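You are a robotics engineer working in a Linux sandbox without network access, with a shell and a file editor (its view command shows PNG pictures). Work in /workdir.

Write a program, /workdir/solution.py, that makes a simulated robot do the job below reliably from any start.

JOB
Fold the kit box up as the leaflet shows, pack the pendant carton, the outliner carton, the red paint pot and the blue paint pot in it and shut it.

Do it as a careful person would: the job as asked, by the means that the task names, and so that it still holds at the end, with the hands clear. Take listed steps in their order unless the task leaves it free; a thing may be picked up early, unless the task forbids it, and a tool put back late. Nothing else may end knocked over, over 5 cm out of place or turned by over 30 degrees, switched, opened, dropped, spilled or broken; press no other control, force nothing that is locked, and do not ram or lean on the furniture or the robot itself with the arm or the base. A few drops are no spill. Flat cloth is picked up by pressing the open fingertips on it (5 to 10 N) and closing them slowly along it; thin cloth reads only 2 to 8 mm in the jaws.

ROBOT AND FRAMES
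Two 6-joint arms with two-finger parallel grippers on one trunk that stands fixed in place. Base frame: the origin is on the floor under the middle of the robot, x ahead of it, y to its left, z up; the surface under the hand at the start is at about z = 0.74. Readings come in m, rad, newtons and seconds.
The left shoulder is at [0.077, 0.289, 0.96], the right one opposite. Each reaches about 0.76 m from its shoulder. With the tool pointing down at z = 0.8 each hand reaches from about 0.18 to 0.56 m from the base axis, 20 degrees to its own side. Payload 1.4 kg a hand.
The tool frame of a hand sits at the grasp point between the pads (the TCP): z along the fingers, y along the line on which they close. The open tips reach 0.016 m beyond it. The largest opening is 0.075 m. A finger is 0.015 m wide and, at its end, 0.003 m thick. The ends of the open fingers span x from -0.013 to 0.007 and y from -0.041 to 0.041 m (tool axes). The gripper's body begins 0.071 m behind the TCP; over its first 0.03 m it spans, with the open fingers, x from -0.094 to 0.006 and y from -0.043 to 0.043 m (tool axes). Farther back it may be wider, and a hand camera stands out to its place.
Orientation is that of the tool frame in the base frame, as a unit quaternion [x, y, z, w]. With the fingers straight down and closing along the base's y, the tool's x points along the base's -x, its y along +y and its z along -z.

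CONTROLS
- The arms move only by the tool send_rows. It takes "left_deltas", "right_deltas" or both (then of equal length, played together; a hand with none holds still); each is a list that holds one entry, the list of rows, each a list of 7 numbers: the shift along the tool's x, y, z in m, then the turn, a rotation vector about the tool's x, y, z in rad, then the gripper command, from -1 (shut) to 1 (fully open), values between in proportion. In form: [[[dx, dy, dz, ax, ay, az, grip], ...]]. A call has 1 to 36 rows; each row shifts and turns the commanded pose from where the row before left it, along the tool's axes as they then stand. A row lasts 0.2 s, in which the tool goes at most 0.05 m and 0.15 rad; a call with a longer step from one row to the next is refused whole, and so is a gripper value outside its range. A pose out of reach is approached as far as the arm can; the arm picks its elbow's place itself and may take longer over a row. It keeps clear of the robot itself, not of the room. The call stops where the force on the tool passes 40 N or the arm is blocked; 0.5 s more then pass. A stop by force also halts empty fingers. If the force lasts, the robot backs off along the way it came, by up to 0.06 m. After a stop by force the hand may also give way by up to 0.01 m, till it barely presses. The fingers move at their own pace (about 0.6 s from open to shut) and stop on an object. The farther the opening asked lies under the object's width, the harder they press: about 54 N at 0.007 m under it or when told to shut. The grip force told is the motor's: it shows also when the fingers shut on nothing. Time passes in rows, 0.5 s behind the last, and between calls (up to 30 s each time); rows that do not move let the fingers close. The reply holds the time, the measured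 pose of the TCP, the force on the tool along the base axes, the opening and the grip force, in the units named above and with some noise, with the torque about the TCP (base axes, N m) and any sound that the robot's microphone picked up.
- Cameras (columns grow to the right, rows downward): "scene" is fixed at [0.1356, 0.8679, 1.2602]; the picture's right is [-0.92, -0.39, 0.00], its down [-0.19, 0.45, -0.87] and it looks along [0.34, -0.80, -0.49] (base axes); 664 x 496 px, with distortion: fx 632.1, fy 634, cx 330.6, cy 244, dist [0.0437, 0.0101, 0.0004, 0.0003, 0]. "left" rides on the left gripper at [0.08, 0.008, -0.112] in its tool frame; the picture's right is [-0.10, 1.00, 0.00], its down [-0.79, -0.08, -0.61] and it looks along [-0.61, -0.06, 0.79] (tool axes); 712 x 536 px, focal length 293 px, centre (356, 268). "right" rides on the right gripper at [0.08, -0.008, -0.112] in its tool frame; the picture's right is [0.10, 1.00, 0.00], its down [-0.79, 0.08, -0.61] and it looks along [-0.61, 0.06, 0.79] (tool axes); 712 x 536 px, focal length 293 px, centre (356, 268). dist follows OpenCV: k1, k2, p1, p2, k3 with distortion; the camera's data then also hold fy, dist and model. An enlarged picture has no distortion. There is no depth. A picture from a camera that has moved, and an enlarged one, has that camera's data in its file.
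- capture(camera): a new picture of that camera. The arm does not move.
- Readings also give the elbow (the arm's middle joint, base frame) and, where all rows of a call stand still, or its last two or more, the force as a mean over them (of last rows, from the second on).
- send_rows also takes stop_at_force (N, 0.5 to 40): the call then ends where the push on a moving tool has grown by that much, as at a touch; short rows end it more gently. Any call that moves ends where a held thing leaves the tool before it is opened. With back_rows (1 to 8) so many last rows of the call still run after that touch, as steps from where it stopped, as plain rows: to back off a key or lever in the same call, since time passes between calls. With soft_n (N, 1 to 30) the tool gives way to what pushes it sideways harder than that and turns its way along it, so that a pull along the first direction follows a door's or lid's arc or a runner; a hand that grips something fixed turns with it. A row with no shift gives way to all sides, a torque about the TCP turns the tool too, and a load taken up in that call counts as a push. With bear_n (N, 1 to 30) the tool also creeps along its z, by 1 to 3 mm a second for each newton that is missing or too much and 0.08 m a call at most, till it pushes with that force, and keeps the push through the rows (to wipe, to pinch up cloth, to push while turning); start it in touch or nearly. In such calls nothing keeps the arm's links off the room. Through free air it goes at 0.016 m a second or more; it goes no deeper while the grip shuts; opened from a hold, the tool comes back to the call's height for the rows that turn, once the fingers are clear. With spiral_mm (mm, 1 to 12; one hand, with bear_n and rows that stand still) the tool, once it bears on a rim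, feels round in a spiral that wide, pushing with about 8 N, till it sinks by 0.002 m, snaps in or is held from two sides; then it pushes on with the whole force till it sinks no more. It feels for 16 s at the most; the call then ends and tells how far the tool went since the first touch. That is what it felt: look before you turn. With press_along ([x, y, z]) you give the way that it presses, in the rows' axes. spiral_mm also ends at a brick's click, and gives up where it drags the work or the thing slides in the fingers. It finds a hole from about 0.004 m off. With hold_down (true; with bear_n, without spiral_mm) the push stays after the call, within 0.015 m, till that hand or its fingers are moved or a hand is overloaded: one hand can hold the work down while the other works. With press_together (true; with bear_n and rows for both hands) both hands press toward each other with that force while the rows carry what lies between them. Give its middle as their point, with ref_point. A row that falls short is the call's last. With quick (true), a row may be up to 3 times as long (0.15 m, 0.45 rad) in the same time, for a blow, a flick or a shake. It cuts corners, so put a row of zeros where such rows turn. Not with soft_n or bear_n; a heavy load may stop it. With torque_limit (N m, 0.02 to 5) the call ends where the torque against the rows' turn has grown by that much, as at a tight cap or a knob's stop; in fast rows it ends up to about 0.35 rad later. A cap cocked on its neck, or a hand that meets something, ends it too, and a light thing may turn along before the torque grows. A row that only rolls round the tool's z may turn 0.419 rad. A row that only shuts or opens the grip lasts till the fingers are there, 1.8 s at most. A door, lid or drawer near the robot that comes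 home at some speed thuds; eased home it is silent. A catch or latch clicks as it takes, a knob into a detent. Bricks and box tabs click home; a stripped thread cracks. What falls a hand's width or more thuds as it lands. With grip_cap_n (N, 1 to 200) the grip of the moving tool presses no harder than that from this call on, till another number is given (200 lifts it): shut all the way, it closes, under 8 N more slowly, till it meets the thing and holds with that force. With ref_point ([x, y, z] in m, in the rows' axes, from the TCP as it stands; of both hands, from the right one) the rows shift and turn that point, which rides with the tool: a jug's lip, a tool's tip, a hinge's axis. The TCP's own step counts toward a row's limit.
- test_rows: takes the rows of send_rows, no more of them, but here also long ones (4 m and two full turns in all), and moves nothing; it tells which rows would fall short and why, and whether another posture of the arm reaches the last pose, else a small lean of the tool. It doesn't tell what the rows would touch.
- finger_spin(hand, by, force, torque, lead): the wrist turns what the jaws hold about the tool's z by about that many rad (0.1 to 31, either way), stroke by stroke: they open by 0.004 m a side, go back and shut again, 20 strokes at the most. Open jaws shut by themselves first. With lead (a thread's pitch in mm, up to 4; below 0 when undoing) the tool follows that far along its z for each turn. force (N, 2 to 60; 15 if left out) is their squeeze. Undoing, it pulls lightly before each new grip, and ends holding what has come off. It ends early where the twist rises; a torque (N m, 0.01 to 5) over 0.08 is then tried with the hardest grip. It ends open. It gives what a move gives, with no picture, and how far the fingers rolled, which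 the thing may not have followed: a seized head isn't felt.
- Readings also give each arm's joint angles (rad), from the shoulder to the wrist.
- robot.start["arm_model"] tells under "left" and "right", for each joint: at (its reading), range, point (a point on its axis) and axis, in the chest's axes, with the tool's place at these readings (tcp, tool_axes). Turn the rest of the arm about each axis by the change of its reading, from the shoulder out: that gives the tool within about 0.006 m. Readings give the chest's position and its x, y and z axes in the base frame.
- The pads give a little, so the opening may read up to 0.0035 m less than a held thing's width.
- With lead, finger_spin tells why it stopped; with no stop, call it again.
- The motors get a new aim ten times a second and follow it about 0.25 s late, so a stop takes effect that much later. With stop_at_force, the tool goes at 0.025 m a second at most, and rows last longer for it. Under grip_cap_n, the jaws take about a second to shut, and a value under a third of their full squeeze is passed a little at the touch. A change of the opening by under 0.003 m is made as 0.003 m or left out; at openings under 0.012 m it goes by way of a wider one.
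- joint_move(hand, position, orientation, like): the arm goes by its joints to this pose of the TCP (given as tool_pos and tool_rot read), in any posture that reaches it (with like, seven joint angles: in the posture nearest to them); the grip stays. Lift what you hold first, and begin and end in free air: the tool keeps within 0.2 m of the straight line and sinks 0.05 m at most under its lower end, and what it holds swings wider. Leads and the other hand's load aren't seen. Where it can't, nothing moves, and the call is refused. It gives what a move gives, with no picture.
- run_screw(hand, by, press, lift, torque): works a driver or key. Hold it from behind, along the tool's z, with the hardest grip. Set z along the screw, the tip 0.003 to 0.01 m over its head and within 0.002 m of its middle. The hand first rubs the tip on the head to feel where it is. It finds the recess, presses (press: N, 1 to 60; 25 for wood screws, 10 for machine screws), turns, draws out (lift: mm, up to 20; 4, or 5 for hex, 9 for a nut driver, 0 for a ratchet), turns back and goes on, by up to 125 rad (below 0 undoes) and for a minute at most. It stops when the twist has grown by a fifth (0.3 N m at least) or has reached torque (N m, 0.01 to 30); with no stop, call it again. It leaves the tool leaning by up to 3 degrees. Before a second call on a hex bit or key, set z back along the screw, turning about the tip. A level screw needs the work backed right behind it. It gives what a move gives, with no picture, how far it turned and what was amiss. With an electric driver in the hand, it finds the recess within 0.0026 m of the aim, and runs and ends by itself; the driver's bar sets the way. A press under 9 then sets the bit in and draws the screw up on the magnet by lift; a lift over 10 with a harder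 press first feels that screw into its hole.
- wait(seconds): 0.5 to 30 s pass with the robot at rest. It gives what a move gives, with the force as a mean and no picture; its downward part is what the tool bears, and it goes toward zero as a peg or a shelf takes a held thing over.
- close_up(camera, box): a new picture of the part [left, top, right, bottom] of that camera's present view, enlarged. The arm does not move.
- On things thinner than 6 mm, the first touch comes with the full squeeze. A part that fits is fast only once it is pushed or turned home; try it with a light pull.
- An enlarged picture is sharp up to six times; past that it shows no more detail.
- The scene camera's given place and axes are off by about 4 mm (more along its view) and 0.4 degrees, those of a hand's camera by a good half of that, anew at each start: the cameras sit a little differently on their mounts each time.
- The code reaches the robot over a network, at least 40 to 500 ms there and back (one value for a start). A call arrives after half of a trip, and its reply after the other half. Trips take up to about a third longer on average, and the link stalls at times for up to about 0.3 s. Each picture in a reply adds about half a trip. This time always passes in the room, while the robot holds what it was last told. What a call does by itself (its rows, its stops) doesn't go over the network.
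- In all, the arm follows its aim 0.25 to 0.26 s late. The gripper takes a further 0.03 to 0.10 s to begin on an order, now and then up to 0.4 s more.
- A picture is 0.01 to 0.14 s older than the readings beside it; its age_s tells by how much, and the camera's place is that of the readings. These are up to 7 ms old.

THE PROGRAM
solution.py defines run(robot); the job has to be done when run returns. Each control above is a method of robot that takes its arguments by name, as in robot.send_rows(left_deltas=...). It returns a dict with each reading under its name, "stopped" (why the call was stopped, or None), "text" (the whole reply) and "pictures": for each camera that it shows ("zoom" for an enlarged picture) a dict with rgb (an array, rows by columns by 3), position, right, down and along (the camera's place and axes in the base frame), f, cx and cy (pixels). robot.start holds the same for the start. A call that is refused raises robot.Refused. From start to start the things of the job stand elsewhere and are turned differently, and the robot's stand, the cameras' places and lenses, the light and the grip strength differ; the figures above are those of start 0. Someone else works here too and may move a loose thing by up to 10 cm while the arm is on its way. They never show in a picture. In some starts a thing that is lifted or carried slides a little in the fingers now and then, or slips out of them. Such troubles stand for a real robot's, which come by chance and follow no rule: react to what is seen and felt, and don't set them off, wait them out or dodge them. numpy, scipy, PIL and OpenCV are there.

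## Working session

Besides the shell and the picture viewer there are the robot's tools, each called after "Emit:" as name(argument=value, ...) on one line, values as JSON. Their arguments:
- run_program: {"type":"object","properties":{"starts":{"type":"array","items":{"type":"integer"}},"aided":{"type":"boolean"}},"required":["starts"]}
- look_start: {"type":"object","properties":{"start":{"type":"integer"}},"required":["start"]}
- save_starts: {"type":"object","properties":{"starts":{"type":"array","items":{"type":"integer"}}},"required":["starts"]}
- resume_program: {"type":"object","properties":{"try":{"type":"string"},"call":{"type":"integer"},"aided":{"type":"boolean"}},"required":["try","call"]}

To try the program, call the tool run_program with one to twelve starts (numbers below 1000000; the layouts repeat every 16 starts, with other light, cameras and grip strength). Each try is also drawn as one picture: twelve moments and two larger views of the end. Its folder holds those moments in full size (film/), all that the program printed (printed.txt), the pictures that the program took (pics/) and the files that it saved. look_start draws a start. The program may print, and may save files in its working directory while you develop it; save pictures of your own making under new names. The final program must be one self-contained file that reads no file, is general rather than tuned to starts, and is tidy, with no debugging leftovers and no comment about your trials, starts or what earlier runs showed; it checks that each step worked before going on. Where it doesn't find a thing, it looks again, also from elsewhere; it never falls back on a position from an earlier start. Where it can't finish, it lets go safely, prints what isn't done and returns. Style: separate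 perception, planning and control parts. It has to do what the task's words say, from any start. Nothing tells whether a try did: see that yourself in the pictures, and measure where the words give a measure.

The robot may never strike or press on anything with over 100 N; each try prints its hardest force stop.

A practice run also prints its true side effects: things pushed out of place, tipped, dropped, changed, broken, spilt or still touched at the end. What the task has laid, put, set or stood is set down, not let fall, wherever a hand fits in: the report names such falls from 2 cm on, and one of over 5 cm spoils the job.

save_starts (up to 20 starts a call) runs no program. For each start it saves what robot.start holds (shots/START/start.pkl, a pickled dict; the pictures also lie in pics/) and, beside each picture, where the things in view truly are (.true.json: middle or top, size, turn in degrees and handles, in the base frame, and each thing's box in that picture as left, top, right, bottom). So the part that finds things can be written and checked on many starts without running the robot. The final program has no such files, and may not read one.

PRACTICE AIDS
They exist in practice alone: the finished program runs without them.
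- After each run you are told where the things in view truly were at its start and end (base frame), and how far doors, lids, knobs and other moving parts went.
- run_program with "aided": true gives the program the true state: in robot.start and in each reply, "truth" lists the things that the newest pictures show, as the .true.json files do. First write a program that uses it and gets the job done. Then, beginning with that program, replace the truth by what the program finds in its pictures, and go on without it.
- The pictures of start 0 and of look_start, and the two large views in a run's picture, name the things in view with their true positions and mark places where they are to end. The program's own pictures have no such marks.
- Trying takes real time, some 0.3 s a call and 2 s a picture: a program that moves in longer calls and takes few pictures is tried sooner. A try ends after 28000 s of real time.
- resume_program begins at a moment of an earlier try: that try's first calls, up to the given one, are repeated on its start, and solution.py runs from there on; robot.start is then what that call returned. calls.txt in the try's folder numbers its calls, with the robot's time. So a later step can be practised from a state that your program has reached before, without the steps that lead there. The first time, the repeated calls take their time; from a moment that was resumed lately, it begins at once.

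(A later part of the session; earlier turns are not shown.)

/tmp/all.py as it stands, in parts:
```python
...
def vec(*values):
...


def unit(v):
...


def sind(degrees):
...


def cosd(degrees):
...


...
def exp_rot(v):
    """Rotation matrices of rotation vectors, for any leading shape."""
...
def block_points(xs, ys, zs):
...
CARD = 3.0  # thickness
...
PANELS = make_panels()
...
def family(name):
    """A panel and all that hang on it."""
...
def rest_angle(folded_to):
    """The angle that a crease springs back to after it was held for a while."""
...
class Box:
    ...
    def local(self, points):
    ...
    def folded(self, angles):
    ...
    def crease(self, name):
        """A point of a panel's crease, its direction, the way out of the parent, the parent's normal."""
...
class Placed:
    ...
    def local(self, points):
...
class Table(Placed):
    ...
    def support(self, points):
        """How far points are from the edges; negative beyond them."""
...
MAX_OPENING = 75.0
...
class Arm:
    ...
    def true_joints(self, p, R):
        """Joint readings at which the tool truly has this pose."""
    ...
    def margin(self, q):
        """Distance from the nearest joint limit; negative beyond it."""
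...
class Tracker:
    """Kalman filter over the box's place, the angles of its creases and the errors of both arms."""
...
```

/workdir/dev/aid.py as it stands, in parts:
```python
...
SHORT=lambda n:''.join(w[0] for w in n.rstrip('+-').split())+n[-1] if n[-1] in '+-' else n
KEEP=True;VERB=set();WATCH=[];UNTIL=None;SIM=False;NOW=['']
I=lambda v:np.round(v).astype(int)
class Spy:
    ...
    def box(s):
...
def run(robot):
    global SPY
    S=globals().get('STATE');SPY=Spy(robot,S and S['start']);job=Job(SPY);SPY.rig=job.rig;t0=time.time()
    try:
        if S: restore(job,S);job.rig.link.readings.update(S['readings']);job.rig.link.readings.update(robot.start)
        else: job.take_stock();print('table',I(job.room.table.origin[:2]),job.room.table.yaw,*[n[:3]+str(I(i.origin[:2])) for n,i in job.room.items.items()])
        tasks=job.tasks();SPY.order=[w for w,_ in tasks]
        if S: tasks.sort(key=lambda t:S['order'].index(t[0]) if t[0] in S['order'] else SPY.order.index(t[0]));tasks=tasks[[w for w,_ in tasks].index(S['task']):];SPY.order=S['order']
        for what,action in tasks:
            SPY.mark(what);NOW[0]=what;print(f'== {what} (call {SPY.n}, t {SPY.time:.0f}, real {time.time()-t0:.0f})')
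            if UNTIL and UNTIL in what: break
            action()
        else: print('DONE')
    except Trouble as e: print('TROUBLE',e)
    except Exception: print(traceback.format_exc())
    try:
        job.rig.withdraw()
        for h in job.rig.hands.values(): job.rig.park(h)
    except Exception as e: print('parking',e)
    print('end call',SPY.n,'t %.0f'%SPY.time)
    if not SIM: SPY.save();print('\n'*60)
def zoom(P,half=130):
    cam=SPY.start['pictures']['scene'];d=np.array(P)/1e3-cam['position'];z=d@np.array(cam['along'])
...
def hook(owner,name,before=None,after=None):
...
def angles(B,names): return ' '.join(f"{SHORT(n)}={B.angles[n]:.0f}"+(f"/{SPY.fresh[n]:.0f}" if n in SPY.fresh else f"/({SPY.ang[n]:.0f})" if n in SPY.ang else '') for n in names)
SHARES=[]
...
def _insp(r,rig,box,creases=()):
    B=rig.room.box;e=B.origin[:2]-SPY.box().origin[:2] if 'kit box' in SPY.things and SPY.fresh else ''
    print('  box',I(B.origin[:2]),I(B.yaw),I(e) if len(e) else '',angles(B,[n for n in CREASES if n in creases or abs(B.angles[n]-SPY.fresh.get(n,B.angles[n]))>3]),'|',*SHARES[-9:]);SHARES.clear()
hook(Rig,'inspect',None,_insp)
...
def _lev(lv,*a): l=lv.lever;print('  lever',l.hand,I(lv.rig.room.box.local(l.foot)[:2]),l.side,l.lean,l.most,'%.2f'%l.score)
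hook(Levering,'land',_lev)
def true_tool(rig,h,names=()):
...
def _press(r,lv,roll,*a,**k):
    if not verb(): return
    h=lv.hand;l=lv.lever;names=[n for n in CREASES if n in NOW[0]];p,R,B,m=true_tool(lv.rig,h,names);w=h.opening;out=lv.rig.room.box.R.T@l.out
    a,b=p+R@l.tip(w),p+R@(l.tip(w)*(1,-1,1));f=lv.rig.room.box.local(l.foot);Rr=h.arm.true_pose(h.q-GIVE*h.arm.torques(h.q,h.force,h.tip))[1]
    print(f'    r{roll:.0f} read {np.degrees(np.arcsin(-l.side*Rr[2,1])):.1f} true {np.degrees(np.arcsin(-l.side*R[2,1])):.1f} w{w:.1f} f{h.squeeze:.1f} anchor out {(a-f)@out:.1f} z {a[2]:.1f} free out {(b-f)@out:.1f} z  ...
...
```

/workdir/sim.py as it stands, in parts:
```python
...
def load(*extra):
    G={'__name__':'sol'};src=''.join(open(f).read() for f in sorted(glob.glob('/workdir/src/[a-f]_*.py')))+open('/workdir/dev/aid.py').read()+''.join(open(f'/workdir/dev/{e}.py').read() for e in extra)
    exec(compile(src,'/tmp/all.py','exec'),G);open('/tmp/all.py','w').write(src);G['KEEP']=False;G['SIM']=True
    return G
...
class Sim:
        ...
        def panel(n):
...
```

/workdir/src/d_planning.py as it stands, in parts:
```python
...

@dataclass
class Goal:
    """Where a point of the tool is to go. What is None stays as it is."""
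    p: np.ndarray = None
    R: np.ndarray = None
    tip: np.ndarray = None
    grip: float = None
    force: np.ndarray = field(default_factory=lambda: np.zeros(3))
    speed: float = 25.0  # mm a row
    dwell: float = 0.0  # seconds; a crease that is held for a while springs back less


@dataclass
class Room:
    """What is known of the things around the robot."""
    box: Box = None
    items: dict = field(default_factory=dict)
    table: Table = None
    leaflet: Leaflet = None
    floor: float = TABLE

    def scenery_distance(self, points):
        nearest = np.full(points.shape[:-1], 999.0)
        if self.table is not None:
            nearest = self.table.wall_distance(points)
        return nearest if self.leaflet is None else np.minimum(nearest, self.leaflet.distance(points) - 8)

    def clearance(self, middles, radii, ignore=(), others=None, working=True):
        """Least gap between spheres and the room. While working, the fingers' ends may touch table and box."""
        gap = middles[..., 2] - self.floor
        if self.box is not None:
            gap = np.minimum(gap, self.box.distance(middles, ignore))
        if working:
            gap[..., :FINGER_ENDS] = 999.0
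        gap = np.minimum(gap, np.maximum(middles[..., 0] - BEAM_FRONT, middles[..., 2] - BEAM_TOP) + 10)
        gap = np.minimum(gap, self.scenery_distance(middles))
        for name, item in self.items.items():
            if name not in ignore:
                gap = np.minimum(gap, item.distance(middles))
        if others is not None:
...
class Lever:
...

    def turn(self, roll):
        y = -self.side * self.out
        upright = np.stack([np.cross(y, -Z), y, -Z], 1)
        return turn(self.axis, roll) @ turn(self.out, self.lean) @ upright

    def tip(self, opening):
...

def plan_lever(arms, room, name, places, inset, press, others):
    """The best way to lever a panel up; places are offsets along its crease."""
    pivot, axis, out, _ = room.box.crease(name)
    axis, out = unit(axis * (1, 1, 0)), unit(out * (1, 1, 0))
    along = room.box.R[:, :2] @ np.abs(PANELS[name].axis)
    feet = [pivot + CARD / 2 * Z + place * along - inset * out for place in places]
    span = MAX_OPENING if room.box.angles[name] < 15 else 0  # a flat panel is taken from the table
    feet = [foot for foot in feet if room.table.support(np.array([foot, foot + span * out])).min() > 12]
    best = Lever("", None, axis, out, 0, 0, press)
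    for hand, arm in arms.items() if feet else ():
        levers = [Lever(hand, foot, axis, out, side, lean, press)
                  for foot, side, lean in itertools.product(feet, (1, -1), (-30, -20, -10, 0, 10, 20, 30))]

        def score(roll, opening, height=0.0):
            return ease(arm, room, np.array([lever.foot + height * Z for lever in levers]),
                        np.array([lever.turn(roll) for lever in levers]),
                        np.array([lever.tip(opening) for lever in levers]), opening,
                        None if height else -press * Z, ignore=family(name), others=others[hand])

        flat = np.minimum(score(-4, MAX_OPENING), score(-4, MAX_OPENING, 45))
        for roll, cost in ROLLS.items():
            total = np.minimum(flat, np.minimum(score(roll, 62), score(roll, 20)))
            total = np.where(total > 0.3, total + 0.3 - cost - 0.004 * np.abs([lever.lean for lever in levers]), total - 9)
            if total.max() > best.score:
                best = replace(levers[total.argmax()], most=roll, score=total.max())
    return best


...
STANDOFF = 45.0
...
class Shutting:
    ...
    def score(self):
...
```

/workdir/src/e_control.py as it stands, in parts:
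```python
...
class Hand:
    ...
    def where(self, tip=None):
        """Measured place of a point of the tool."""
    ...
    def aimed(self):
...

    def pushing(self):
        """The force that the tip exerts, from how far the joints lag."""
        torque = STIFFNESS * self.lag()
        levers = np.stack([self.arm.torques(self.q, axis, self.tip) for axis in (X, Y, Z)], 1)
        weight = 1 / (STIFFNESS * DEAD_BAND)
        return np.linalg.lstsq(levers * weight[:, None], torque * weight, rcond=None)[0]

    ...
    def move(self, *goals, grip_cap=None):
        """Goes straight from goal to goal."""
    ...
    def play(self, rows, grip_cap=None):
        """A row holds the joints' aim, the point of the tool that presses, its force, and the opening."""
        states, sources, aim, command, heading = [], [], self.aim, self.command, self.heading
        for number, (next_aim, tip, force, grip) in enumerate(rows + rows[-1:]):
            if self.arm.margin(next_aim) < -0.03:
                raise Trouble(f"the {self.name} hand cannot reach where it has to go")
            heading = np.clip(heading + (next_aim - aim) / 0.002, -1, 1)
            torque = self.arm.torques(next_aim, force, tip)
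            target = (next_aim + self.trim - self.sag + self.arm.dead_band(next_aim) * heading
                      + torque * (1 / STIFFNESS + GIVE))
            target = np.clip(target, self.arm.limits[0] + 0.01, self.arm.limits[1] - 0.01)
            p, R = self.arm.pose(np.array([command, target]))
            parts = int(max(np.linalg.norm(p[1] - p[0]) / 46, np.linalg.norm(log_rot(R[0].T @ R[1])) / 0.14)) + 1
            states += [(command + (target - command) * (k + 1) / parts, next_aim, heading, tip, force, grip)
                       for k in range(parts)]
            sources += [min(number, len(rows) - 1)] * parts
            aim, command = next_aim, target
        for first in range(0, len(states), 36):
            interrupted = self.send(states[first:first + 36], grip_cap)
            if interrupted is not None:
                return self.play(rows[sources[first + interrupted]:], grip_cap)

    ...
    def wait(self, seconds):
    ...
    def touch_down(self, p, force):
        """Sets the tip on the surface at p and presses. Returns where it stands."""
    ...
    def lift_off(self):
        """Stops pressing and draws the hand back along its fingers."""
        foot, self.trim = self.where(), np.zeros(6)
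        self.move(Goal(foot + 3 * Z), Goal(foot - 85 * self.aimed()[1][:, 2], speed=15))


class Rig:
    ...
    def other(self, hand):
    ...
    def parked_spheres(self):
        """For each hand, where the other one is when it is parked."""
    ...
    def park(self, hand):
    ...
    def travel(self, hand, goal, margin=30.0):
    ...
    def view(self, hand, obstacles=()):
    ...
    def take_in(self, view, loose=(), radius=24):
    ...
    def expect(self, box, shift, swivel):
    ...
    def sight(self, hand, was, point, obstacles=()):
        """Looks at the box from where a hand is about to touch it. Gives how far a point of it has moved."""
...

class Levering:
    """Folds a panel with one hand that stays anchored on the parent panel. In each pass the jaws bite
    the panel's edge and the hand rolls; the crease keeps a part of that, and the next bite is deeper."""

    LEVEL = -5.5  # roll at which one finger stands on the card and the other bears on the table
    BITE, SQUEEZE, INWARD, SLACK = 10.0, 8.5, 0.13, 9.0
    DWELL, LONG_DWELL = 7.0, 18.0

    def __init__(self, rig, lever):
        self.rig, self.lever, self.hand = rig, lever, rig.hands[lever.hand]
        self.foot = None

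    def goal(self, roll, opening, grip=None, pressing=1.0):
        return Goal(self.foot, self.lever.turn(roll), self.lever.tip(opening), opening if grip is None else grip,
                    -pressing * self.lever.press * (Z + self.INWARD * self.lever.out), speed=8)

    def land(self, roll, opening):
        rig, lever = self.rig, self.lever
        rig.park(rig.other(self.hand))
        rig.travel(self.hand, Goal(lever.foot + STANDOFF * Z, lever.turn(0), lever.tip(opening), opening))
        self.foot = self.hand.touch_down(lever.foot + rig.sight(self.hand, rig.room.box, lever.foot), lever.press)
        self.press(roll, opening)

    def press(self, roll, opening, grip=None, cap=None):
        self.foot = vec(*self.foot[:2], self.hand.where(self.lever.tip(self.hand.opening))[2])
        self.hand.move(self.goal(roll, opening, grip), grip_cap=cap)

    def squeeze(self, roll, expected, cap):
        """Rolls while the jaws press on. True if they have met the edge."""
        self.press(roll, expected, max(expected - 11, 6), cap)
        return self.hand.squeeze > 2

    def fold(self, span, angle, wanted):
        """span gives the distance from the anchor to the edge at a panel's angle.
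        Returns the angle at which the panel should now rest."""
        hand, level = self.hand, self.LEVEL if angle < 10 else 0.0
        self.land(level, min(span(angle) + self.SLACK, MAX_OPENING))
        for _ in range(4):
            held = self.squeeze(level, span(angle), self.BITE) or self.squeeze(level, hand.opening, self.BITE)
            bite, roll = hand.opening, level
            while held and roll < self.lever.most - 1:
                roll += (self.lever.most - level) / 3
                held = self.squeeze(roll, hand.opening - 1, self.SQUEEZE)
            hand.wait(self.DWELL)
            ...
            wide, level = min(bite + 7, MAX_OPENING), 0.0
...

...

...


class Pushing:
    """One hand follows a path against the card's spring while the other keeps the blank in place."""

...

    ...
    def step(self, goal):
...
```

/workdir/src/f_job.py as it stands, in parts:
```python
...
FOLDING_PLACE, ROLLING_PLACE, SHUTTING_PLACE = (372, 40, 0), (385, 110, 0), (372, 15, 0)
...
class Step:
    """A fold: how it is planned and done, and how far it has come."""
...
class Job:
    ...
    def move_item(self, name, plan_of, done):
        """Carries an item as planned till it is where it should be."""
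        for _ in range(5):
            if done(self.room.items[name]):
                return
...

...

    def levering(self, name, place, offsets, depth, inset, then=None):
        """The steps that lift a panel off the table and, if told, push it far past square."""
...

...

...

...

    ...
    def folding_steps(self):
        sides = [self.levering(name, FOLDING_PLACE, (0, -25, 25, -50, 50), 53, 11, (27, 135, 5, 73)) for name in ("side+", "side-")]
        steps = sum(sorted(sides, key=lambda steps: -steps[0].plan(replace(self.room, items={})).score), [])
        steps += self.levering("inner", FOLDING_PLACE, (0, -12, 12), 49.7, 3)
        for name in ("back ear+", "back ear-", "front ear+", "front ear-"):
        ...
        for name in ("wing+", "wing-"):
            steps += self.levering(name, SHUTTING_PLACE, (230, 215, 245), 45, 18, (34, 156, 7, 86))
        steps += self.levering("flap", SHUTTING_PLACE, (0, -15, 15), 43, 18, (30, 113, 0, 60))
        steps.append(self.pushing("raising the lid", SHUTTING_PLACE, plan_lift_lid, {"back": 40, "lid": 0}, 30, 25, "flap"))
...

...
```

```bash
cd /workdir; cp -r src bak/src_2030; python3 - <<'E'
import re
p='src/e_control.py';s=open(p).read()
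s=s.replace('''        """Stops pressing and draws the hand back along its fingers."""
        foot, self.trim = self.where(), np.zeros(6)
        self.move(Goal(foot + 3 * Z), Goal(foot - 85 * self.aimed()[1][:, 2], speed=15))
''','''        """Stops pressing and draws the hand back along its fingers, tilting them if the arm needs that."""
        foot, R, self.trim = self.where(), self.aimed()[1], np.zeros(6)
        tilts = sorted(block_points(*[(0, -10, 10, -20, 20, -35, 35)] * 2, (0,)), key=np.linalg.norm)
        turns = exp_rot(np.radians(tilts)) @ R
        ends = foot - 85 * turns[..., 2]
        margins = self.arm.margin(self.arm.true_joints(ends - turns @ self.tip, turns))
        best = np.argmax(np.where(turns[:, 2, 2] < -0.5, np.minimum(margins, 0.05), -9))
        self.move(Goal(foot + 3 * Z), Goal(ends[best], turns[best], speed=15))
''')
s=s.replace('''            if self.arm.margin(next_aim) < -0.03:
''','''            if self.arm.margin(next_aim) < min(self.arm.margin(self.aim), 0) - 0.06:
''')
a=s.index('class Levering:');b=s.index('class Pushing:')
s=s[:a]+'''class Levering:
    """Folds a panel with one hand that is anchored on the parent panel. In each pass the jaws bite
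    the panel's edge and the hand rolls; the crease keeps a part of that, and the next bite is deeper."""

    LEVEL = -5.5  # roll at which one finger stands on the card and the other bears on the table
    FIRST_ROLL = 30.0  # the first bite is too shallow for more
    BITE, SQUEEZE, INWARD = 10.0, 8.5, 0.17
    DWELL, LONG_DWELL = 7.0, 18.0

    def __init__(self, rig, lever):
        self.rig, self.lever, self.hand = rig, lever, rig.hands[lever.hand]
        self.foot = None

    @property
    def angle(self):
        return self.rig.room.box.angles[self.lever.fold.name]

    def goal(self, roll, opening, grip=None, pressing=1.0):
        return Goal(self.foot, self.lever.turn(roll), self.lever.tip(opening), opening if grip is None else grip,
                    -pressing * self.lever.press * (Z + self.INWARD * self.lever.out), speed=8)

    def arrive(self):
        rig, lever = self.rig, self.lever
        rig.park(rig.other(self.hand))
        rig.travel(self.hand, Goal(lever.foot + STANDOFF * Z, lever.turn(0), lever.tip(MAX_OPENING), MAX_OPENING))
        rig.sight(self.hand, rig.room.box, lever.foot)

    def land(self, roll, inset):
        lever = self.lever
        foot = lever.fold.foot(self.rig.room.box, lever.place, inset)
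        opening = min(lever.fold.span(self.angle, inset) + Fold.SLACK + 2, MAX_OPENING)
        self.hand.move(Goal(foot + STANDOFF * Z, lever.turn(0), lever.tip(opening), opening))
        self.foot = self.hand.touch_down(foot, lever.press)
        self.press(roll, opening)

    def press(self, roll, opening, grip=None, cap=None):
        self.foot = vec(*self.foot[:2], self.hand.where(self.lever.tip(self.hand.opening))[2])
        self.hand.move(self.goal(roll, opening, grip), grip_cap=cap)

    def squeeze(self, roll, expected, cap):
        """Rolls while the jaws press on. True if they have met the edge."""
        self.press(roll, expected, max(expected - 11, 6), cap)
        return self.hand.squeeze > 2

    def leave(self, opening):
        self.hand.move(self.goal(0, opening, pressing=0), Goal(self.foot + (STANDOFF + 25) * Z, speed=12))

    def one_pass(self):
        hand, fold, angle = self.hand, self.lever.fold, self.angle
        inset, flat = fold.inset(angle), angle < 8
        level, most = (self.LEVEL, min(self.FIRST_ROLL, self.lever.most)) if flat else (0.0, self.lever.most)
        self.land(level, inset)
        wide = hand.opening
        if self.squeeze(level, fold.span(angle, inset), self.BITE) or self.squeeze(level, hand.opening, self.BITE):
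            for roll in np.linspace(level, most, 4)[1:]:
                self.squeeze(roll, hand.opening - 1, self.SQUEEZE)
            hand.wait(self.DWELL)
            hand.move(self.goal(most, hand.opening + 6), self.goal(most * 0.6, wide), self.goal(0, wide))
            angle = max(angle, rest_angle(angle + most))
        self.leave(wide)
        return angle

    def lift(self, wanted):
        """Passes till the panel rests at the wanted angle. Gives the angle."""
        rig, name = self.rig, self.lever.fold.name
        self.arrive()
        for _ in range(5):
            before = self.angle
            rig.expect(rig.room.box.folded({name: self.one_pass()}), 4, 1.5)
            share = rig.take_in(rig.view(self.hand), [name])
            if (share or 0) < Tracker.ENOUGH or not before + 3 < self.angle < wanted:
                break
        return self.angle

    def push_over(self):
        """Closes the jaws on a panel that is half up, till the free fingertip has pushed it far past square."""
        fold, most = self.lever.fold, self.lever.most
        inset, last = fold.far_inset, fold.last
        narrow = (CARD / 2 * (1 + cosd(last)) + inset * sind(last)) / sind(last - most) - fold.spare
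        self.arrive()
        span = fold.span(self.angle, inset)
        self.land(2, inset)
        for share in np.linspace(0, 1, 6):
            self.press(2 + share * (most - 2), span - 3 + share * (narrow - span + 3), cap=self.SQUEEZE)
        self.hand.wait(self.LONG_DWELL)
        self.hand.move(self.goal(most * 0.7, narrow + 14), self.goal(most * 0.3, inset + 16), self.goal(2, inset + 28))
        self.leave(inset + 28)
        return rest_angle(last)


'''+s[b:]
open(p,'w').write(s)

p='src/d_planning.py';s=open(p).read()
a=s.index('@dataclass\nclass Lever:');b=s.index('    def turn(self, roll):')
s=s[:a]+'''@dataclass
class Fold:
    """How a panel is taken. An inset is the way from its crease to the finger that stands on its parent."""
    name: str
    depth: float  # from its crease to its edge
    places: tuple  # along the crease
    first_inset: float
    far_inset: float  # once the panel is half up
    last: float = 0.0  # angle to which it is pushed in the end
    spare: float = 0.0  # by which the jaws shut farther for that
    SLACK = 8.0  # between the free finger and the edge

    def span(self, angle, inset):
        return inset + self.depth * cosd(angle)

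    def inset(self, angle):
        return min(self.first_inset if angle < 8 else self.far_inset, MAX_OPENING - self.SLACK - self.span(angle, 0))

    def foot(self, box, place, inset):
        pivot, _, out, _ = box.crease(self.name)
        return pivot + CARD / 2 * Z + place * box.R[:, :2] @ np.abs(PANELS[self.name].axis) - inset * unit(out * (1, 1, 0))


@dataclass
class Lever:
    """One finger stands on the parent panel; the other takes the panel's edge, and the hand rolls."""
    hand: str
    fold: Fold
    place: float
    foot: np.ndarray  # where that finger stands
    axis: np.ndarray
    out: np.ndarray
    side: int  # the finger that stands
    lean: float  # along the crease
    press: float = 23.0  # holds the blank on the table
    most: float = 0.0  # largest roll
    score: float = -np.inf

'''+s[b:]
a=s.index('def plan_lever(');b=s.index('        def score(roll')
s=s[:a]+'''def plan_lever(arms, room, fold, others):
    """The best way to lever a panel up."""
    angle = room.box.angles[fold.name]
    axis, out = (unit(each * (1, 1, 0)) for each in room.box.crease(fold.name)[1:3])
    feet = {place: fold.foot(room.box, place, (fold.inset(angle) + fold.far_inset) / 2) for place in fold.places}
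    span = MAX_OPENING if angle < 8 else 0  # a flat panel is taken from the table
    feet = {place: foot for place, foot in feet.items() if room.table.support(np.array([foot, foot + span * out])).min() > 12}
    best = Lever("", fold, 0, None, axis, out, 0, 0)
    for hand, arm in arms.items() if feet else ():
        levers = [Lever(hand, fold, place, feet[place], axis, out, side, lean)
                  for place, side, lean in itertools.product(feet, (1, -1), (-30, -20, -10, 0, 10, 20, 30))]

'''+s[b:]
s=s.replace("None if height else -press * Z, ignore=family(name), others=others[hand])","None if height else -Lever.press * Z, ignore=family(fold.name), others=others[hand])")
open(p,'w').write(s)

p='src/f_job.py';s=open(p).read()
a=s.index('    def levering(');b=s.index('    def pushing(')
s=s[:a]+'''    def levering(self, fold, place, wanted=None):
        """The steps that lift a panel off the table and, if an angle is wanted, push it far past square."""
        rig, name = self.rig, fold.name

        def plan_of(room):
            return plan_lever(self.arms, room, fold, rig.parked_spheres())

        steps = [Step(f"lifting the {name}", place, plan_of, lambda plan: {name: Levering(rig, plan).lift(37)}, (name,), 35, 30, 0.7)]
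        if wanted:
            steps.append(Step(f"folding the {name}", place, plan_of, lambda plan: {name: Levering(rig, plan).push_over()},
                              (name,), wanted, wanted - 12, 0.7))
        return steps

'''+s[b:]
s=s.replace('''self.levering(name, FOLDING_PLACE, (0, -25, 25, -50, 50), 53, 11, (27, 135, 5, 73))''','''self.levering(Fold(name, 53, (0, -25, 25, -50, 50), 14, 27, 135, 5), FOLDING_PLACE, 73)''')
s=s.replace('''self.levering("inner", FOLDING_PLACE, (0, -12, 12), 49.7, 3)''','''self.levering(Fold("inner", 49.7, (0, -12, 12), 4, 18), FOLDING_PLACE)''')
s=s.replace('''self.levering(name, SHUTTING_PLACE, (230, 215, 245), 45, 18, (34, 156, 7, 86))''','''self.levering(Fold(name, 45, (230, 215, 245), 20, 34, 156, 7), SHUTTING_PLACE, 86)''')
s=s.replace('''self.levering("flap", SHUTTING_PLACE, (0, -15, 15), 43, 18, (30, 113, 0, 60))''','''self.levering(Fold("flap", 43, (0, -15, 15), 20, 30, 113, 0), SHUTTING_PLACE, 60)''')
s=s.replace('''        for _ in range(4):
            if self.room.box.angles[step.creases[0]] >= step.wanted:''','''        for _ in range(5):
            if self.room.box.angles[step.creases[0]] >= step.wanted:''')
open(p,'w').write(s)

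p='dev/aid.py';s=open(p).read()
s=s.replace("KEEP=True;","""_print=print
def print(*a,**k):
    if SIM: return _print(*a,**k)
    with open('log.txt','a') as f: _print(*a,file=f)
KEEP=True;""")
s=s.replace(";print('\\n'*60)","")
s=s.replace("hook(Levering,'land',_lev)","""hook(Levering,'arrive',_lev)
def _land(lv,roll,inset): n=lv.lever.fold.name;SHARES.append('(%s i%.0f)'%(angles(lv.rig.room.box,[n]).split('=')[1],inset))
hook(Levering,'land',_land)""")
s=s.replace("f=lv.rig.room.box.local(l.foot);","f=lv.rig.room.box.local(l.fold.foot(lv.rig.room.box,l.place,0));")
s=s.replace("*SHARES[-9:]","*SHARES[-14:]")
open(p,'w').write(s)
E
cat sim.py | head -120; cat t/s1.py
```

```text
"own rough physics model of blank + two soft arms, same API as the robot"
import sys,pickle,glob,os,time,numpy as np,mujoco,cv2
def load(*extra):
    G={'__name__':'sol'};src=''.join(open(f).read() for f in sorted(glob.glob('/workdir/src/[a-f]_*.py')))+open('/workdir/dev/aid.py').read()+''.join(open(f'/workdir/dev/{e}.py').read() for e in extra)
    exec(compile(src,'/tmp/all.py','exec'),G);open('/tmp/all.py','w').write(src);G['KEEP']=False;G['SIM']=True
    return G
LIM={'side':135,'inner':155,'top':155,'front':160,'back':160,'lid':160}
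f3=lambda v:' '.join('%.6f'%x for x in np.ravel(v))
class Sim:
    Refused=RuntimeError
    def __init__(s,G,pose=(367,32,4),state={},mu=.35,muf=.7,mut=.35,seed=0,err=0.,lock=(),load=0.):
        s.G=G;s.start=pickle.load(open('/workdir/shots/9/start.pkl','rb'));P=G['PANELS'];s.names=[n for n in P if n!='base'];rng=np.random.default_rng(seed);s.lock=list(lock);s.latched=False
        meshes=[];s.polys={}
        def mesh(n,pts): meshes.append(f'<mesh name="{n}" vertex="{f3(np.array(pts)/1e3)}"/>');return n
        def panel(n):
            p=P[n];o=np.array(p.outline,float);pv=np.array(p.pivot,float)
            if n=='inner': o=o[o[:,1]>-192]
            rel=pv-(np.array(P[p.parent].pivot) if p.parent else 0);area=cv2.contourArea(o.astype(np.float32))*1e-6
            g=f'<geom type="mesh" mesh="{mesh(n,[(*(v-pv),z) for v in o for z in(-1.5,1.5)])}" mass="{area*.5}" friction="{mu}" contype="1" conaffinity="7"/>'+''.join(panel(c) for c in P if P[c].parent==n)
            if not p.parent: return f'<body name="base" pos="{pose[0]/1e3} {pose[1]/1e3} .7415" euler="0 0 {np.radians(pose[2])}"><joint type="free" armature="1e-4"/>{g}</body>'
            return f'<body name="{n}" pos="{f3(rel/1e3)} 0"><joint name="{n}" axis="{f3(p.axis)} 0" range="-.3 {np.radians(LIM.get(n.rstrip("+-"),160))}" armature="1e-4" damping=".004" solreflimit=".004 1" solimplimit=".99 .999 .001"/>{g}</body>'
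        box=panel('base');arms='';act='';eq=''
        for sd in(1,-1):
            cs=lambda h,b,t:[(x,sd*y,15.5-h) for x in(6,b) for y in(0,t)]
            mesh(f'f{sd}a',cs(0,-7,3)+cs(25,-28,6));mesh(f'f{sd}b',cs(25,-28,6)+cs(48,-52,14));mesh(f'f{sd}c',cs(48,-52,14)+cs(72,-88,23))
        for h in('left','right'):
            m=np.array([1,-1 if h=='left' else 1,1.]);t='';n=0
            for j,(pos,ax) in enumerate(zip([(60,-300,960),(20,0,0),(0,0,264),(-60,0,245),(0,0,74),(0,0,0)],[2,1,1,1,0,1])):
                kp=G['STIFFNESS'][j]/1e3;a=f3(np.eye(3)[ax]*m*m[1]);I='<inertial pos="0 0 0" mass=".2" diaginertia="1e-4 1e-4 1e-4"/>'
                give=f'<joint axis="{a}" stiffness="83" damping="1" armature=".002"/>' if j in(3,4) else ''
                t+=f'<body pos="{f3(np.array(pos)*m/1e3)}" gravcomp="1">{I}<joint name="{h}{j}" axis="{a}" armature="{kp*1e-3}" damping="{kp*.08}" frictionloss="{kp*G["DEAD_BAND"][j]*rng.uniform(.8,1.2)}" solimpfriction=".99 .999 .001" solreffriction=".004 1"/>{give}'
                act+=f'<position joint="{h}{j}" kp="{kp}"/>'
            Rz=G['Arm'].ZERO_TURN;pt=(Rz@G['Arm'].TOOL)*m;Rz=Rz*np.outer(m,m);C=f'contype="2" conaffinity="{4|(16 if h=="left" else 8)}" priority="1" friction="{muf}" mass=".02"'.replace('contype="2"',f'contype="{2|(8 if h=="left" else 16)}"')
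            t+=f'<body name="{h}" pos="{f3(pt/1e3)}" xyaxes="{f3(Rz[:,0])} {f3(Rz[:,1])}" gravcomp="1"><geom type="box" pos="-.044 0 -.086" size=".05 .043 .015" {C}/><geom type="cylinder" pos="-.044 0 -.14" size=".029 .05" {C}/><geom type="capsule" fromto="0 0 -.12 .08 0 -.118" size=".008" {C}/><geom type="sphere" pos=".086 0 -.114" size=".022" {C}/>'
            for sd in(1,-1): t+=f'<body gravcomp="1"><joint name="{h}f{sd}" type="slide" axis="0 {sd} 0" range="0 .0375" armature=".5" damping="60"/>'+''.join(f'<geom type="mesh" mesh="f{sd}{k}" {C}/>' for k in'abc')+'</body>'
            arms+=t+'</body>'*7;eq+=f'<joint joint1="{h}f1" joint2="{h}f-1" solref=".004 1" solimp=".99 .999 .001"/>';act+=f'<position joint="{h}f1" kp="30000" forcerange="-108 108"/>'
        eq+='<connect name="latch" body1="inner" body2="base" anchor="0 -.0497 0" active="false" solref=".02 1"/>'
        s.m=M=mujoco.MjModel.from_xml_string(f'''<mujoco><compiler angle="radian"/><option timestep=".001" integrator="implicitfast" cone="elliptic" impratio="10"><flag multiccd="enable"/></option>
<default><geom solref=".004 1" solimp=".98 .995 .001"/></default><asset>{"".join(meshes)}</asset><worldbody><geom type="plane" size="2 2 1" pos="0 0 .74" contype="4" conaffinity="0" friction="{mut}" priority="1"/>{box}{arms}</worldbody><equality>{eq}</equality><actuator>{act}</actuator></mujoco>''')
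        s.d=D=mujoco.MjData(M);J=lambda n:M.joint(n).id;s.j=np.array([J(n) for n in s.names]);s.qa=M.jnt_qposadr[s.j];s.da=M.jnt_dofadr[s.j]
        M.eq_data[-1,3:6]=(0,-.0747,.0033);M.dof_solimp[s.da,:2]=.99,.999;M.dof_solref[s.da,0]=.004
        s.L=np.array([{'side':156,'back ear':48,'front ear':48,'front':155,'top':147,'inner':147,'back':153,'lid':145,'flap':134,'wing':140}[n.rstrip('+-')] for n in s.names])/156*rng.uniform(1-err*.1,1+err*.1,len(s.names))
        s.mx=np.array([float(state.get(n,(0,0))[0]) for n in s.names]);D.qpos[s.qa]=np.radians([state.get(n,(0,0))[1] for n in s.names])
        s.h={}
        for i,h in enumerate(('left','right')):
            a=G['Arm'](h,s.start);qa=M.jnt_qposadr[[J(f'{h}{j}') for j in range(6)]];off=rng.normal(0,1,6)*err*np.array([.004,.003,.003,.005,.005,.005])
            s.h[h]=dict(a=a,qa=qa,c=slice(7*i,7*i+6),g=7*i+6,fa=M.jnt_qposadr[[J(f'{h}f1'),J(f'{h}f-1')]],off=off,cmd=a.start_joints.copy(),grip=.075,cap=54)
            D.qpos[qa]=D.ctrl[7*i:7*i+6]=a.start_joints+off;D.qpos[s.h[h]['fa']]=D.ctrl[7*i+6]=.0375
        if state.get('inner',(0,0))[1]>=100 and state['top'][1]>=80: s.latched=True;D.eq_active[-1]=1
        M.body_mass[M.body('base').id]+=load
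        s.ang=np.zeros(len(s.names));s.step(.3);s.start={**s.start,**s.reply(),'truth':s.truth()};s.film=[]
    def place(s,rig,h,q,w=0):
        "teleport"
        H=s.h[h];s.d.qpos[H['qa']]=s.d.ctrl[H['c']]=q+H['off'];H['cmd']=q.copy();s.d.qpos[H['fa']]=s.d.ctrl[H['g']]=w/2e3;H['grip']=w/1e3;x=rig.hands[h];x.aim=x.command=q.copy();x.grip=w;rig.link.reply=s.reply()
    def step(s,T,goal={}):
        M,D=s.m,s.d;n=int(round(T/.01));a={h:D.ctrl[s.h[h]['c']].copy() for h in goal}
        for k in range(n):
            th=s.ang=np.degrees(D.qpos[s.qa]);mx=s.mx=np.maximum(s.mx,th);My=s.L*np.interp(mx,[14,40],[.19,.14]);top=np.maximum(mx,14);rest=np.maximum(.52*top-7,0)
            M.jnt_stiffness[s.j]=.89*My/np.radians(top-rest);M.qpos_spring[s.qa]=np.radians(rest);M.dof_frictionloss[s.da]=.11*My*np.interp(mx,[14,30],[.4,1])
            for h,H in s.h.items():
                if h in goal: D.ctrl[H['c']]=a[h]+(goal[h]+H['off']-a[h])*(k+1)/n
                D.ctrl[H['g']]+=np.clip(H['grip']/2-D.ctrl[H['g']],-6e-4,6e-4);M.actuator_forcerange[H['g']]=-2*H['cap'],108
            mujoco.mj_step(M,D,10)
            if not s.latched and s.gap()<LATCH: s.latched=True;D.eq_active[-1]=1
    def gap(s):
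        b,i=s.d.body('base'),s.d.body('inner');return np.linalg.norm(b.xmat.reshape(3,3).T@(i.xpos+i.xmat.reshape(3,3)@(0,-.0497,0)-b.xpos)-(0,-.0747,.0033))*1e3
    def reply(s):
        r=dict(stopped=None,text='',time_s=s.d.time)
        for h,H in s.h.items():
            r[h+'_joint angles']=list(np.insert(s.d.qpos[H['qa']]-H['off'],2,0));r[h+'_opening']=s.d.qpos[H['fa']].sum();r[h+'_gripper_force']=max(-s.d.actuator_force[H['g']]/2,0)
        return r
    def send_rows(s,grip_cap_n=None,**kw):
        rows={h:kw[h+'_deltas'][0] for h in s.h if h+'_deltas' in kw};was=s.latched
        for k in range(len(list(rows.values())[0])):
            goal={}
            for h in rows:
                H=s.h[h];r=np.array(rows[h][k]);p,R=H['a'].pose(H['cmd']);H['cmd']=goal[h]=H['a'].joints(p+R@r[:3]*1e3,R@s.G['exp_rot'](r[3:6]));H['grip']=(r[6]+1)*.0375
                if grip_cap_n: H['cap']=min(grip_cap_n,54)
            s.step(.2,goal)
        s.step(.4);return {**s.reply(),'heard':'click' if s.latched>was else ''}
    def wait(s,seconds):
        s.step(min(seconds,.5));full=(.6*s.ang+7*.876)/(.52+.48*.1236);s.mx=np.where((full>s.mx)&(s.ang>14),s.mx+(full-s.mx)*(1-np.exp(-(seconds+2)/6)),s.mx);return s.reply()
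    def truth(s):
        b=s.d.body('base');R=b.xmat.reshape(3,3);inv={v:k for k,v in s.G['NAMES'].items()}
        return [dict(name='kit box',centre=list(b.xpos),yaw=np.degrees(np.arctan2(R[1,0],R[0,0])))]+[dict(name='kit box '+inv[n],now=a) for n,a in zip(s.names,s.ang)]
    def capture(s,camera,**k): return {**s.reply(),'truth':s.truth(),'pictures':{camera:dict(rgb=None)}}
    def close_up(s,**k):
        s.film.append(s.d.qpos.copy());return s.capture('zoom')
    def draw(s,frames,view=(70,25),at=(0,-60,40),scale=1.5,cols=4,size=(320,240)):
        M,D=s.m,mujoco.MjData(s.m);ims=[];az,el=np.radians(view);d=np.array([np.cos(az)*np.cos(el),np.sin(az)*np.cos(el),np.sin(el)]);r=np.array([-np.sin(az),np.cos(az),0]);u=np.cross(d,r)
        from scipy.spatial import ConvexHull
        for q in frames:
            D.qpos[:]=q;mujoco.mj_kinematics(M,D);b=D.body('base');Rb=b.xmat.reshape(3,3);im=np.full((size[1],size[0],3),235,np.uint8);zb=np.full(im.shape[:2],-1e9);yy,xx=np.mgrid[:size[1],:size[0]]
            for g in range(M.ngeom):
                if M.geom_type[g]==7: k=M.geom_dataid[g];V=M.mesh_vert[M.mesh_vertadr[k]:][:M.mesh_vertnum[k]]
                elif M.geom_type[g]==6: V=np.array([(x,y,z) for x in(-1,1) for y in(-1,1) for z in(-1,1)])*M.geom_size[g]
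                else: continue
                V=((V@D.geom_xmat[g].reshape(3,3).T+D.geom_xpos[g]-b.xpos)@Rb*1e3-at)@np.array([r,-u,d]).T*scale+(size[0]/2,size[1]/2,0);H=ConvexHull(V);card=M.geom_contype[g]==1
                for t,e in zip(H.simplices,H.equations):
                    if e[2]<.02: continue
                    mk=cv2.fillConvexPoly(np.zeros(im.shape[:2],np.uint8),np.int32(V[t,:2]*8),1,8,3)>0;z=-(e[0]*xx+e[1]*yy+e[3])/e[2];mk&=np.minimum(z,V[t,2].max())>zb;zb[mk]=np.minimum(z,V[t,2].max())[mk]
                    im[mk]=np.array((90+g*37%60,160+g*53%50,230) if card else(150,150,150))*(.55+.45*abs(e[:3]@(.4,-.6,.7)))
            ims.append(im)
        ims+=[ims[0]*0]*(-len(ims)%cols);cv2.imwrite('/tmp/m.png',np.vstack([np.hstack(ims[i:i+cols]) for i in range(0,len(ims),cols)]))
LATCH=2.5
def trial(G,fn,quiet=False,**kw):
    G['Arm'].misreading=lambda s,q,e:e[...,:6]+0*q;G['GIVE'][:]=0,0,0,12e-6,12e-6,0
    sim=Sim(G,**kw);rig=G['begin'](sim);G['VERB']=not quiet;rig.room.box=G['SPY'].box()
    for h in rig.hands.values(): sim.place(rig,h.name,rig.parking(h))
    try: out=fn(rig)
    except G['Trouble'] as e: out='TROUBLE %s'%e
    return sim,out
TRAY={**{n+s:(135,a) for s in'+-' for n,a in(('side',67),('back ear',68),('front ear',68))}}
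def contacts(sim,only=('left','right')):
    M,D=sim.m,sim.d;b=D.body('base');Rb=b.xmat.reshape(3,3);out={}
    for i,c in enumerate(D.contact):
        f=np.zeros(6);mujoco.mj_contactForce(M,D,i,f);F=c.frame.reshape(3,3).T@f[:3];g=list(c.geom)
        nm=[M.body(M.geom_bodyid[k]).name or ('f%d'%(M.geom_bodyid[k]%2)) for k in g]
        if only and not any(n[:2] in('f0','f1') or n in only for n in nm) or 'world' in nm and not any(n[:2] in('f0','f1') for n in nm): continue
        if nm[1][:2] in('f0','f1') or nm[1] in only: F=-F;nm=nm[::-1]
import sys;sys.path.insert(0,'/workdir')
from sim import *
from multiprocessing import Pool
G=load();globals().update({k:v for k,v in G.items() if k[0]!='_' and k not in('load','run')})
st=pickle.load(open('/workdir/shots/9/start.pkl','rb'));A={h:Arm(h,st) for h in HANDS}
def box(x,y,yaw,ang): return Box(turn(Z,yaw),vec(x,y,740)).folded(ang)
def f(c):
    name,x,y,yaw=c
    return plan_ear(A,Room(box(x,y,yaw,{'side+':78,'side-':78,'inner':46})),name).score
def desc(R):
    z=-R[:,2];L=exp_rot(np.cross(Z,z)/max(np.linalg.norm(np.cross(Z,z)),1e-9)*np.arccos(np.clip(z[2],-1,1)));Y0=L.T@R@DOWN.T
    return '(%.0f %.0f,%.0f)'%(np.degrees(np.arctan2(Y0[1,0],Y0[0,0])),*np.degrees(np.arcsin(z[:2])))
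if __name__=='__main__':
  for x in (360,400):
    for name in('front ear-','front ear+','back ear-','back ear+'):
        t=time.time();B=box(x,37,0,{'side+':78,'side-':78,'inner':46});p=plan_ear(A,Room(B),name)
        print(x,name,p.hand,'%.2f'%p.score,'%.1fs'%(time.time()-t),*[desc(g.R) for g in p.path],'hold',B.local(p.holder.p),desc(p.holder.R))
def why(arm,room,path,ignore=(),others=None):
    out=[]
    for g in path:
        q=arm.true_joints(g.p-g.R@g.tip,g.R);mg=np.nan_to_num(np.minimum(q-arm.limits[0],arm.limits[1]-q),nan=-9)
        if mg.min()<.1: out.append('far' if mg.min()<-8 else 'q%d:%.2f'%(mg.argmin()+1,mg.min()));continue
        m,r=arm.spheres(q,g.grip or 0);m=m[FINGER_ENDS:];r=r[FINGER_ENDS:]
        c={'table':m[:,2]-740,'side':SIDE_LIMIT-abs(m[:,1]),'beam':np.maximum(m[:,0]-BEAM_FRONT,m[:,2]-BEAM_TOP)+10}
        if room.box is not None: c|={n:room.box.distance(m,[k for k in PANELS if k!=n]) for n in PANELS if n not in ignore}
        if others is not None: c['other']=sphere_distance(m,others)
        k=min(c,key=lambda k:(c[k]-r).min());v=(c[k]-r).min();out.append('.' if v>10 else '%s#%d:%.0f'%(k,(c[k]-r).argmin()+FINGER_ENDS,v))
    return ' '.join(out)
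def spy_paths():
    orig=G['plan_push']
    def pp(arms,room,paths,costs,places,ignore,*a):
        for h in HANDS:
            for p in paths[1::2]+paths[2::5]: print(h[0],desc(p[0].R),why(arms[h],room,p,ignore)[:200])
        return orig(arms,room,paths,costs,places,ignore,*a)
    G['plan_push']=pp
```

```bash
cd /workdir; python3 - <<'E'
p='dev/aid.py';s=open(p).read()
s=s.replace("""def _land(lv,roll,inset): n=lv.lever.fold.name;SHARES.append('(%s i%.0f)'%(angles(lv.rig.room.box,[n]).split('=')[1],inset))
hook(Levering,'land',_land)""","""TR=[]
def _land(lv,roll,inset): n=lv.lever.fold.name;TR[:]=['    %s i%.0f:'%(angles(lv.rig.room.box,[n]).split('=')[1],inset)]
hook(Levering,'land',_land)
hook(Levering,'press',None,lambda r,lv,*a,**k:TR.append('%.0f/%.0f/%.0f'%(lv.hand.opening,lv.hand.squeeze,np.linalg.norm(lv.hand.link.readings[lv.hand.name+'_contact_force']))))
hook(Levering,'leave',lambda *a:print(*TR))
hook(Rig,'withdraw',lambda *a:print('    withdraw',*TR))""")
open(p,'w').write(s)
E
./mk.sh 'UNTIL="back ear"'; cat > lg.sh <<'E'
#!/bin/bash
# lg.sh run [from-pattern] : logs of a run
for d in /workdir/runs/$1*; do echo "### ${d##*/}"; if [ -n "$2" ]; then sed -n "/$2/,\$p" $d/log.txt; else cat $d/log.txt; fi | cut -c1-${W:-190}; done
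E
chmod +x lg.sh
```

```text
(no output)
```

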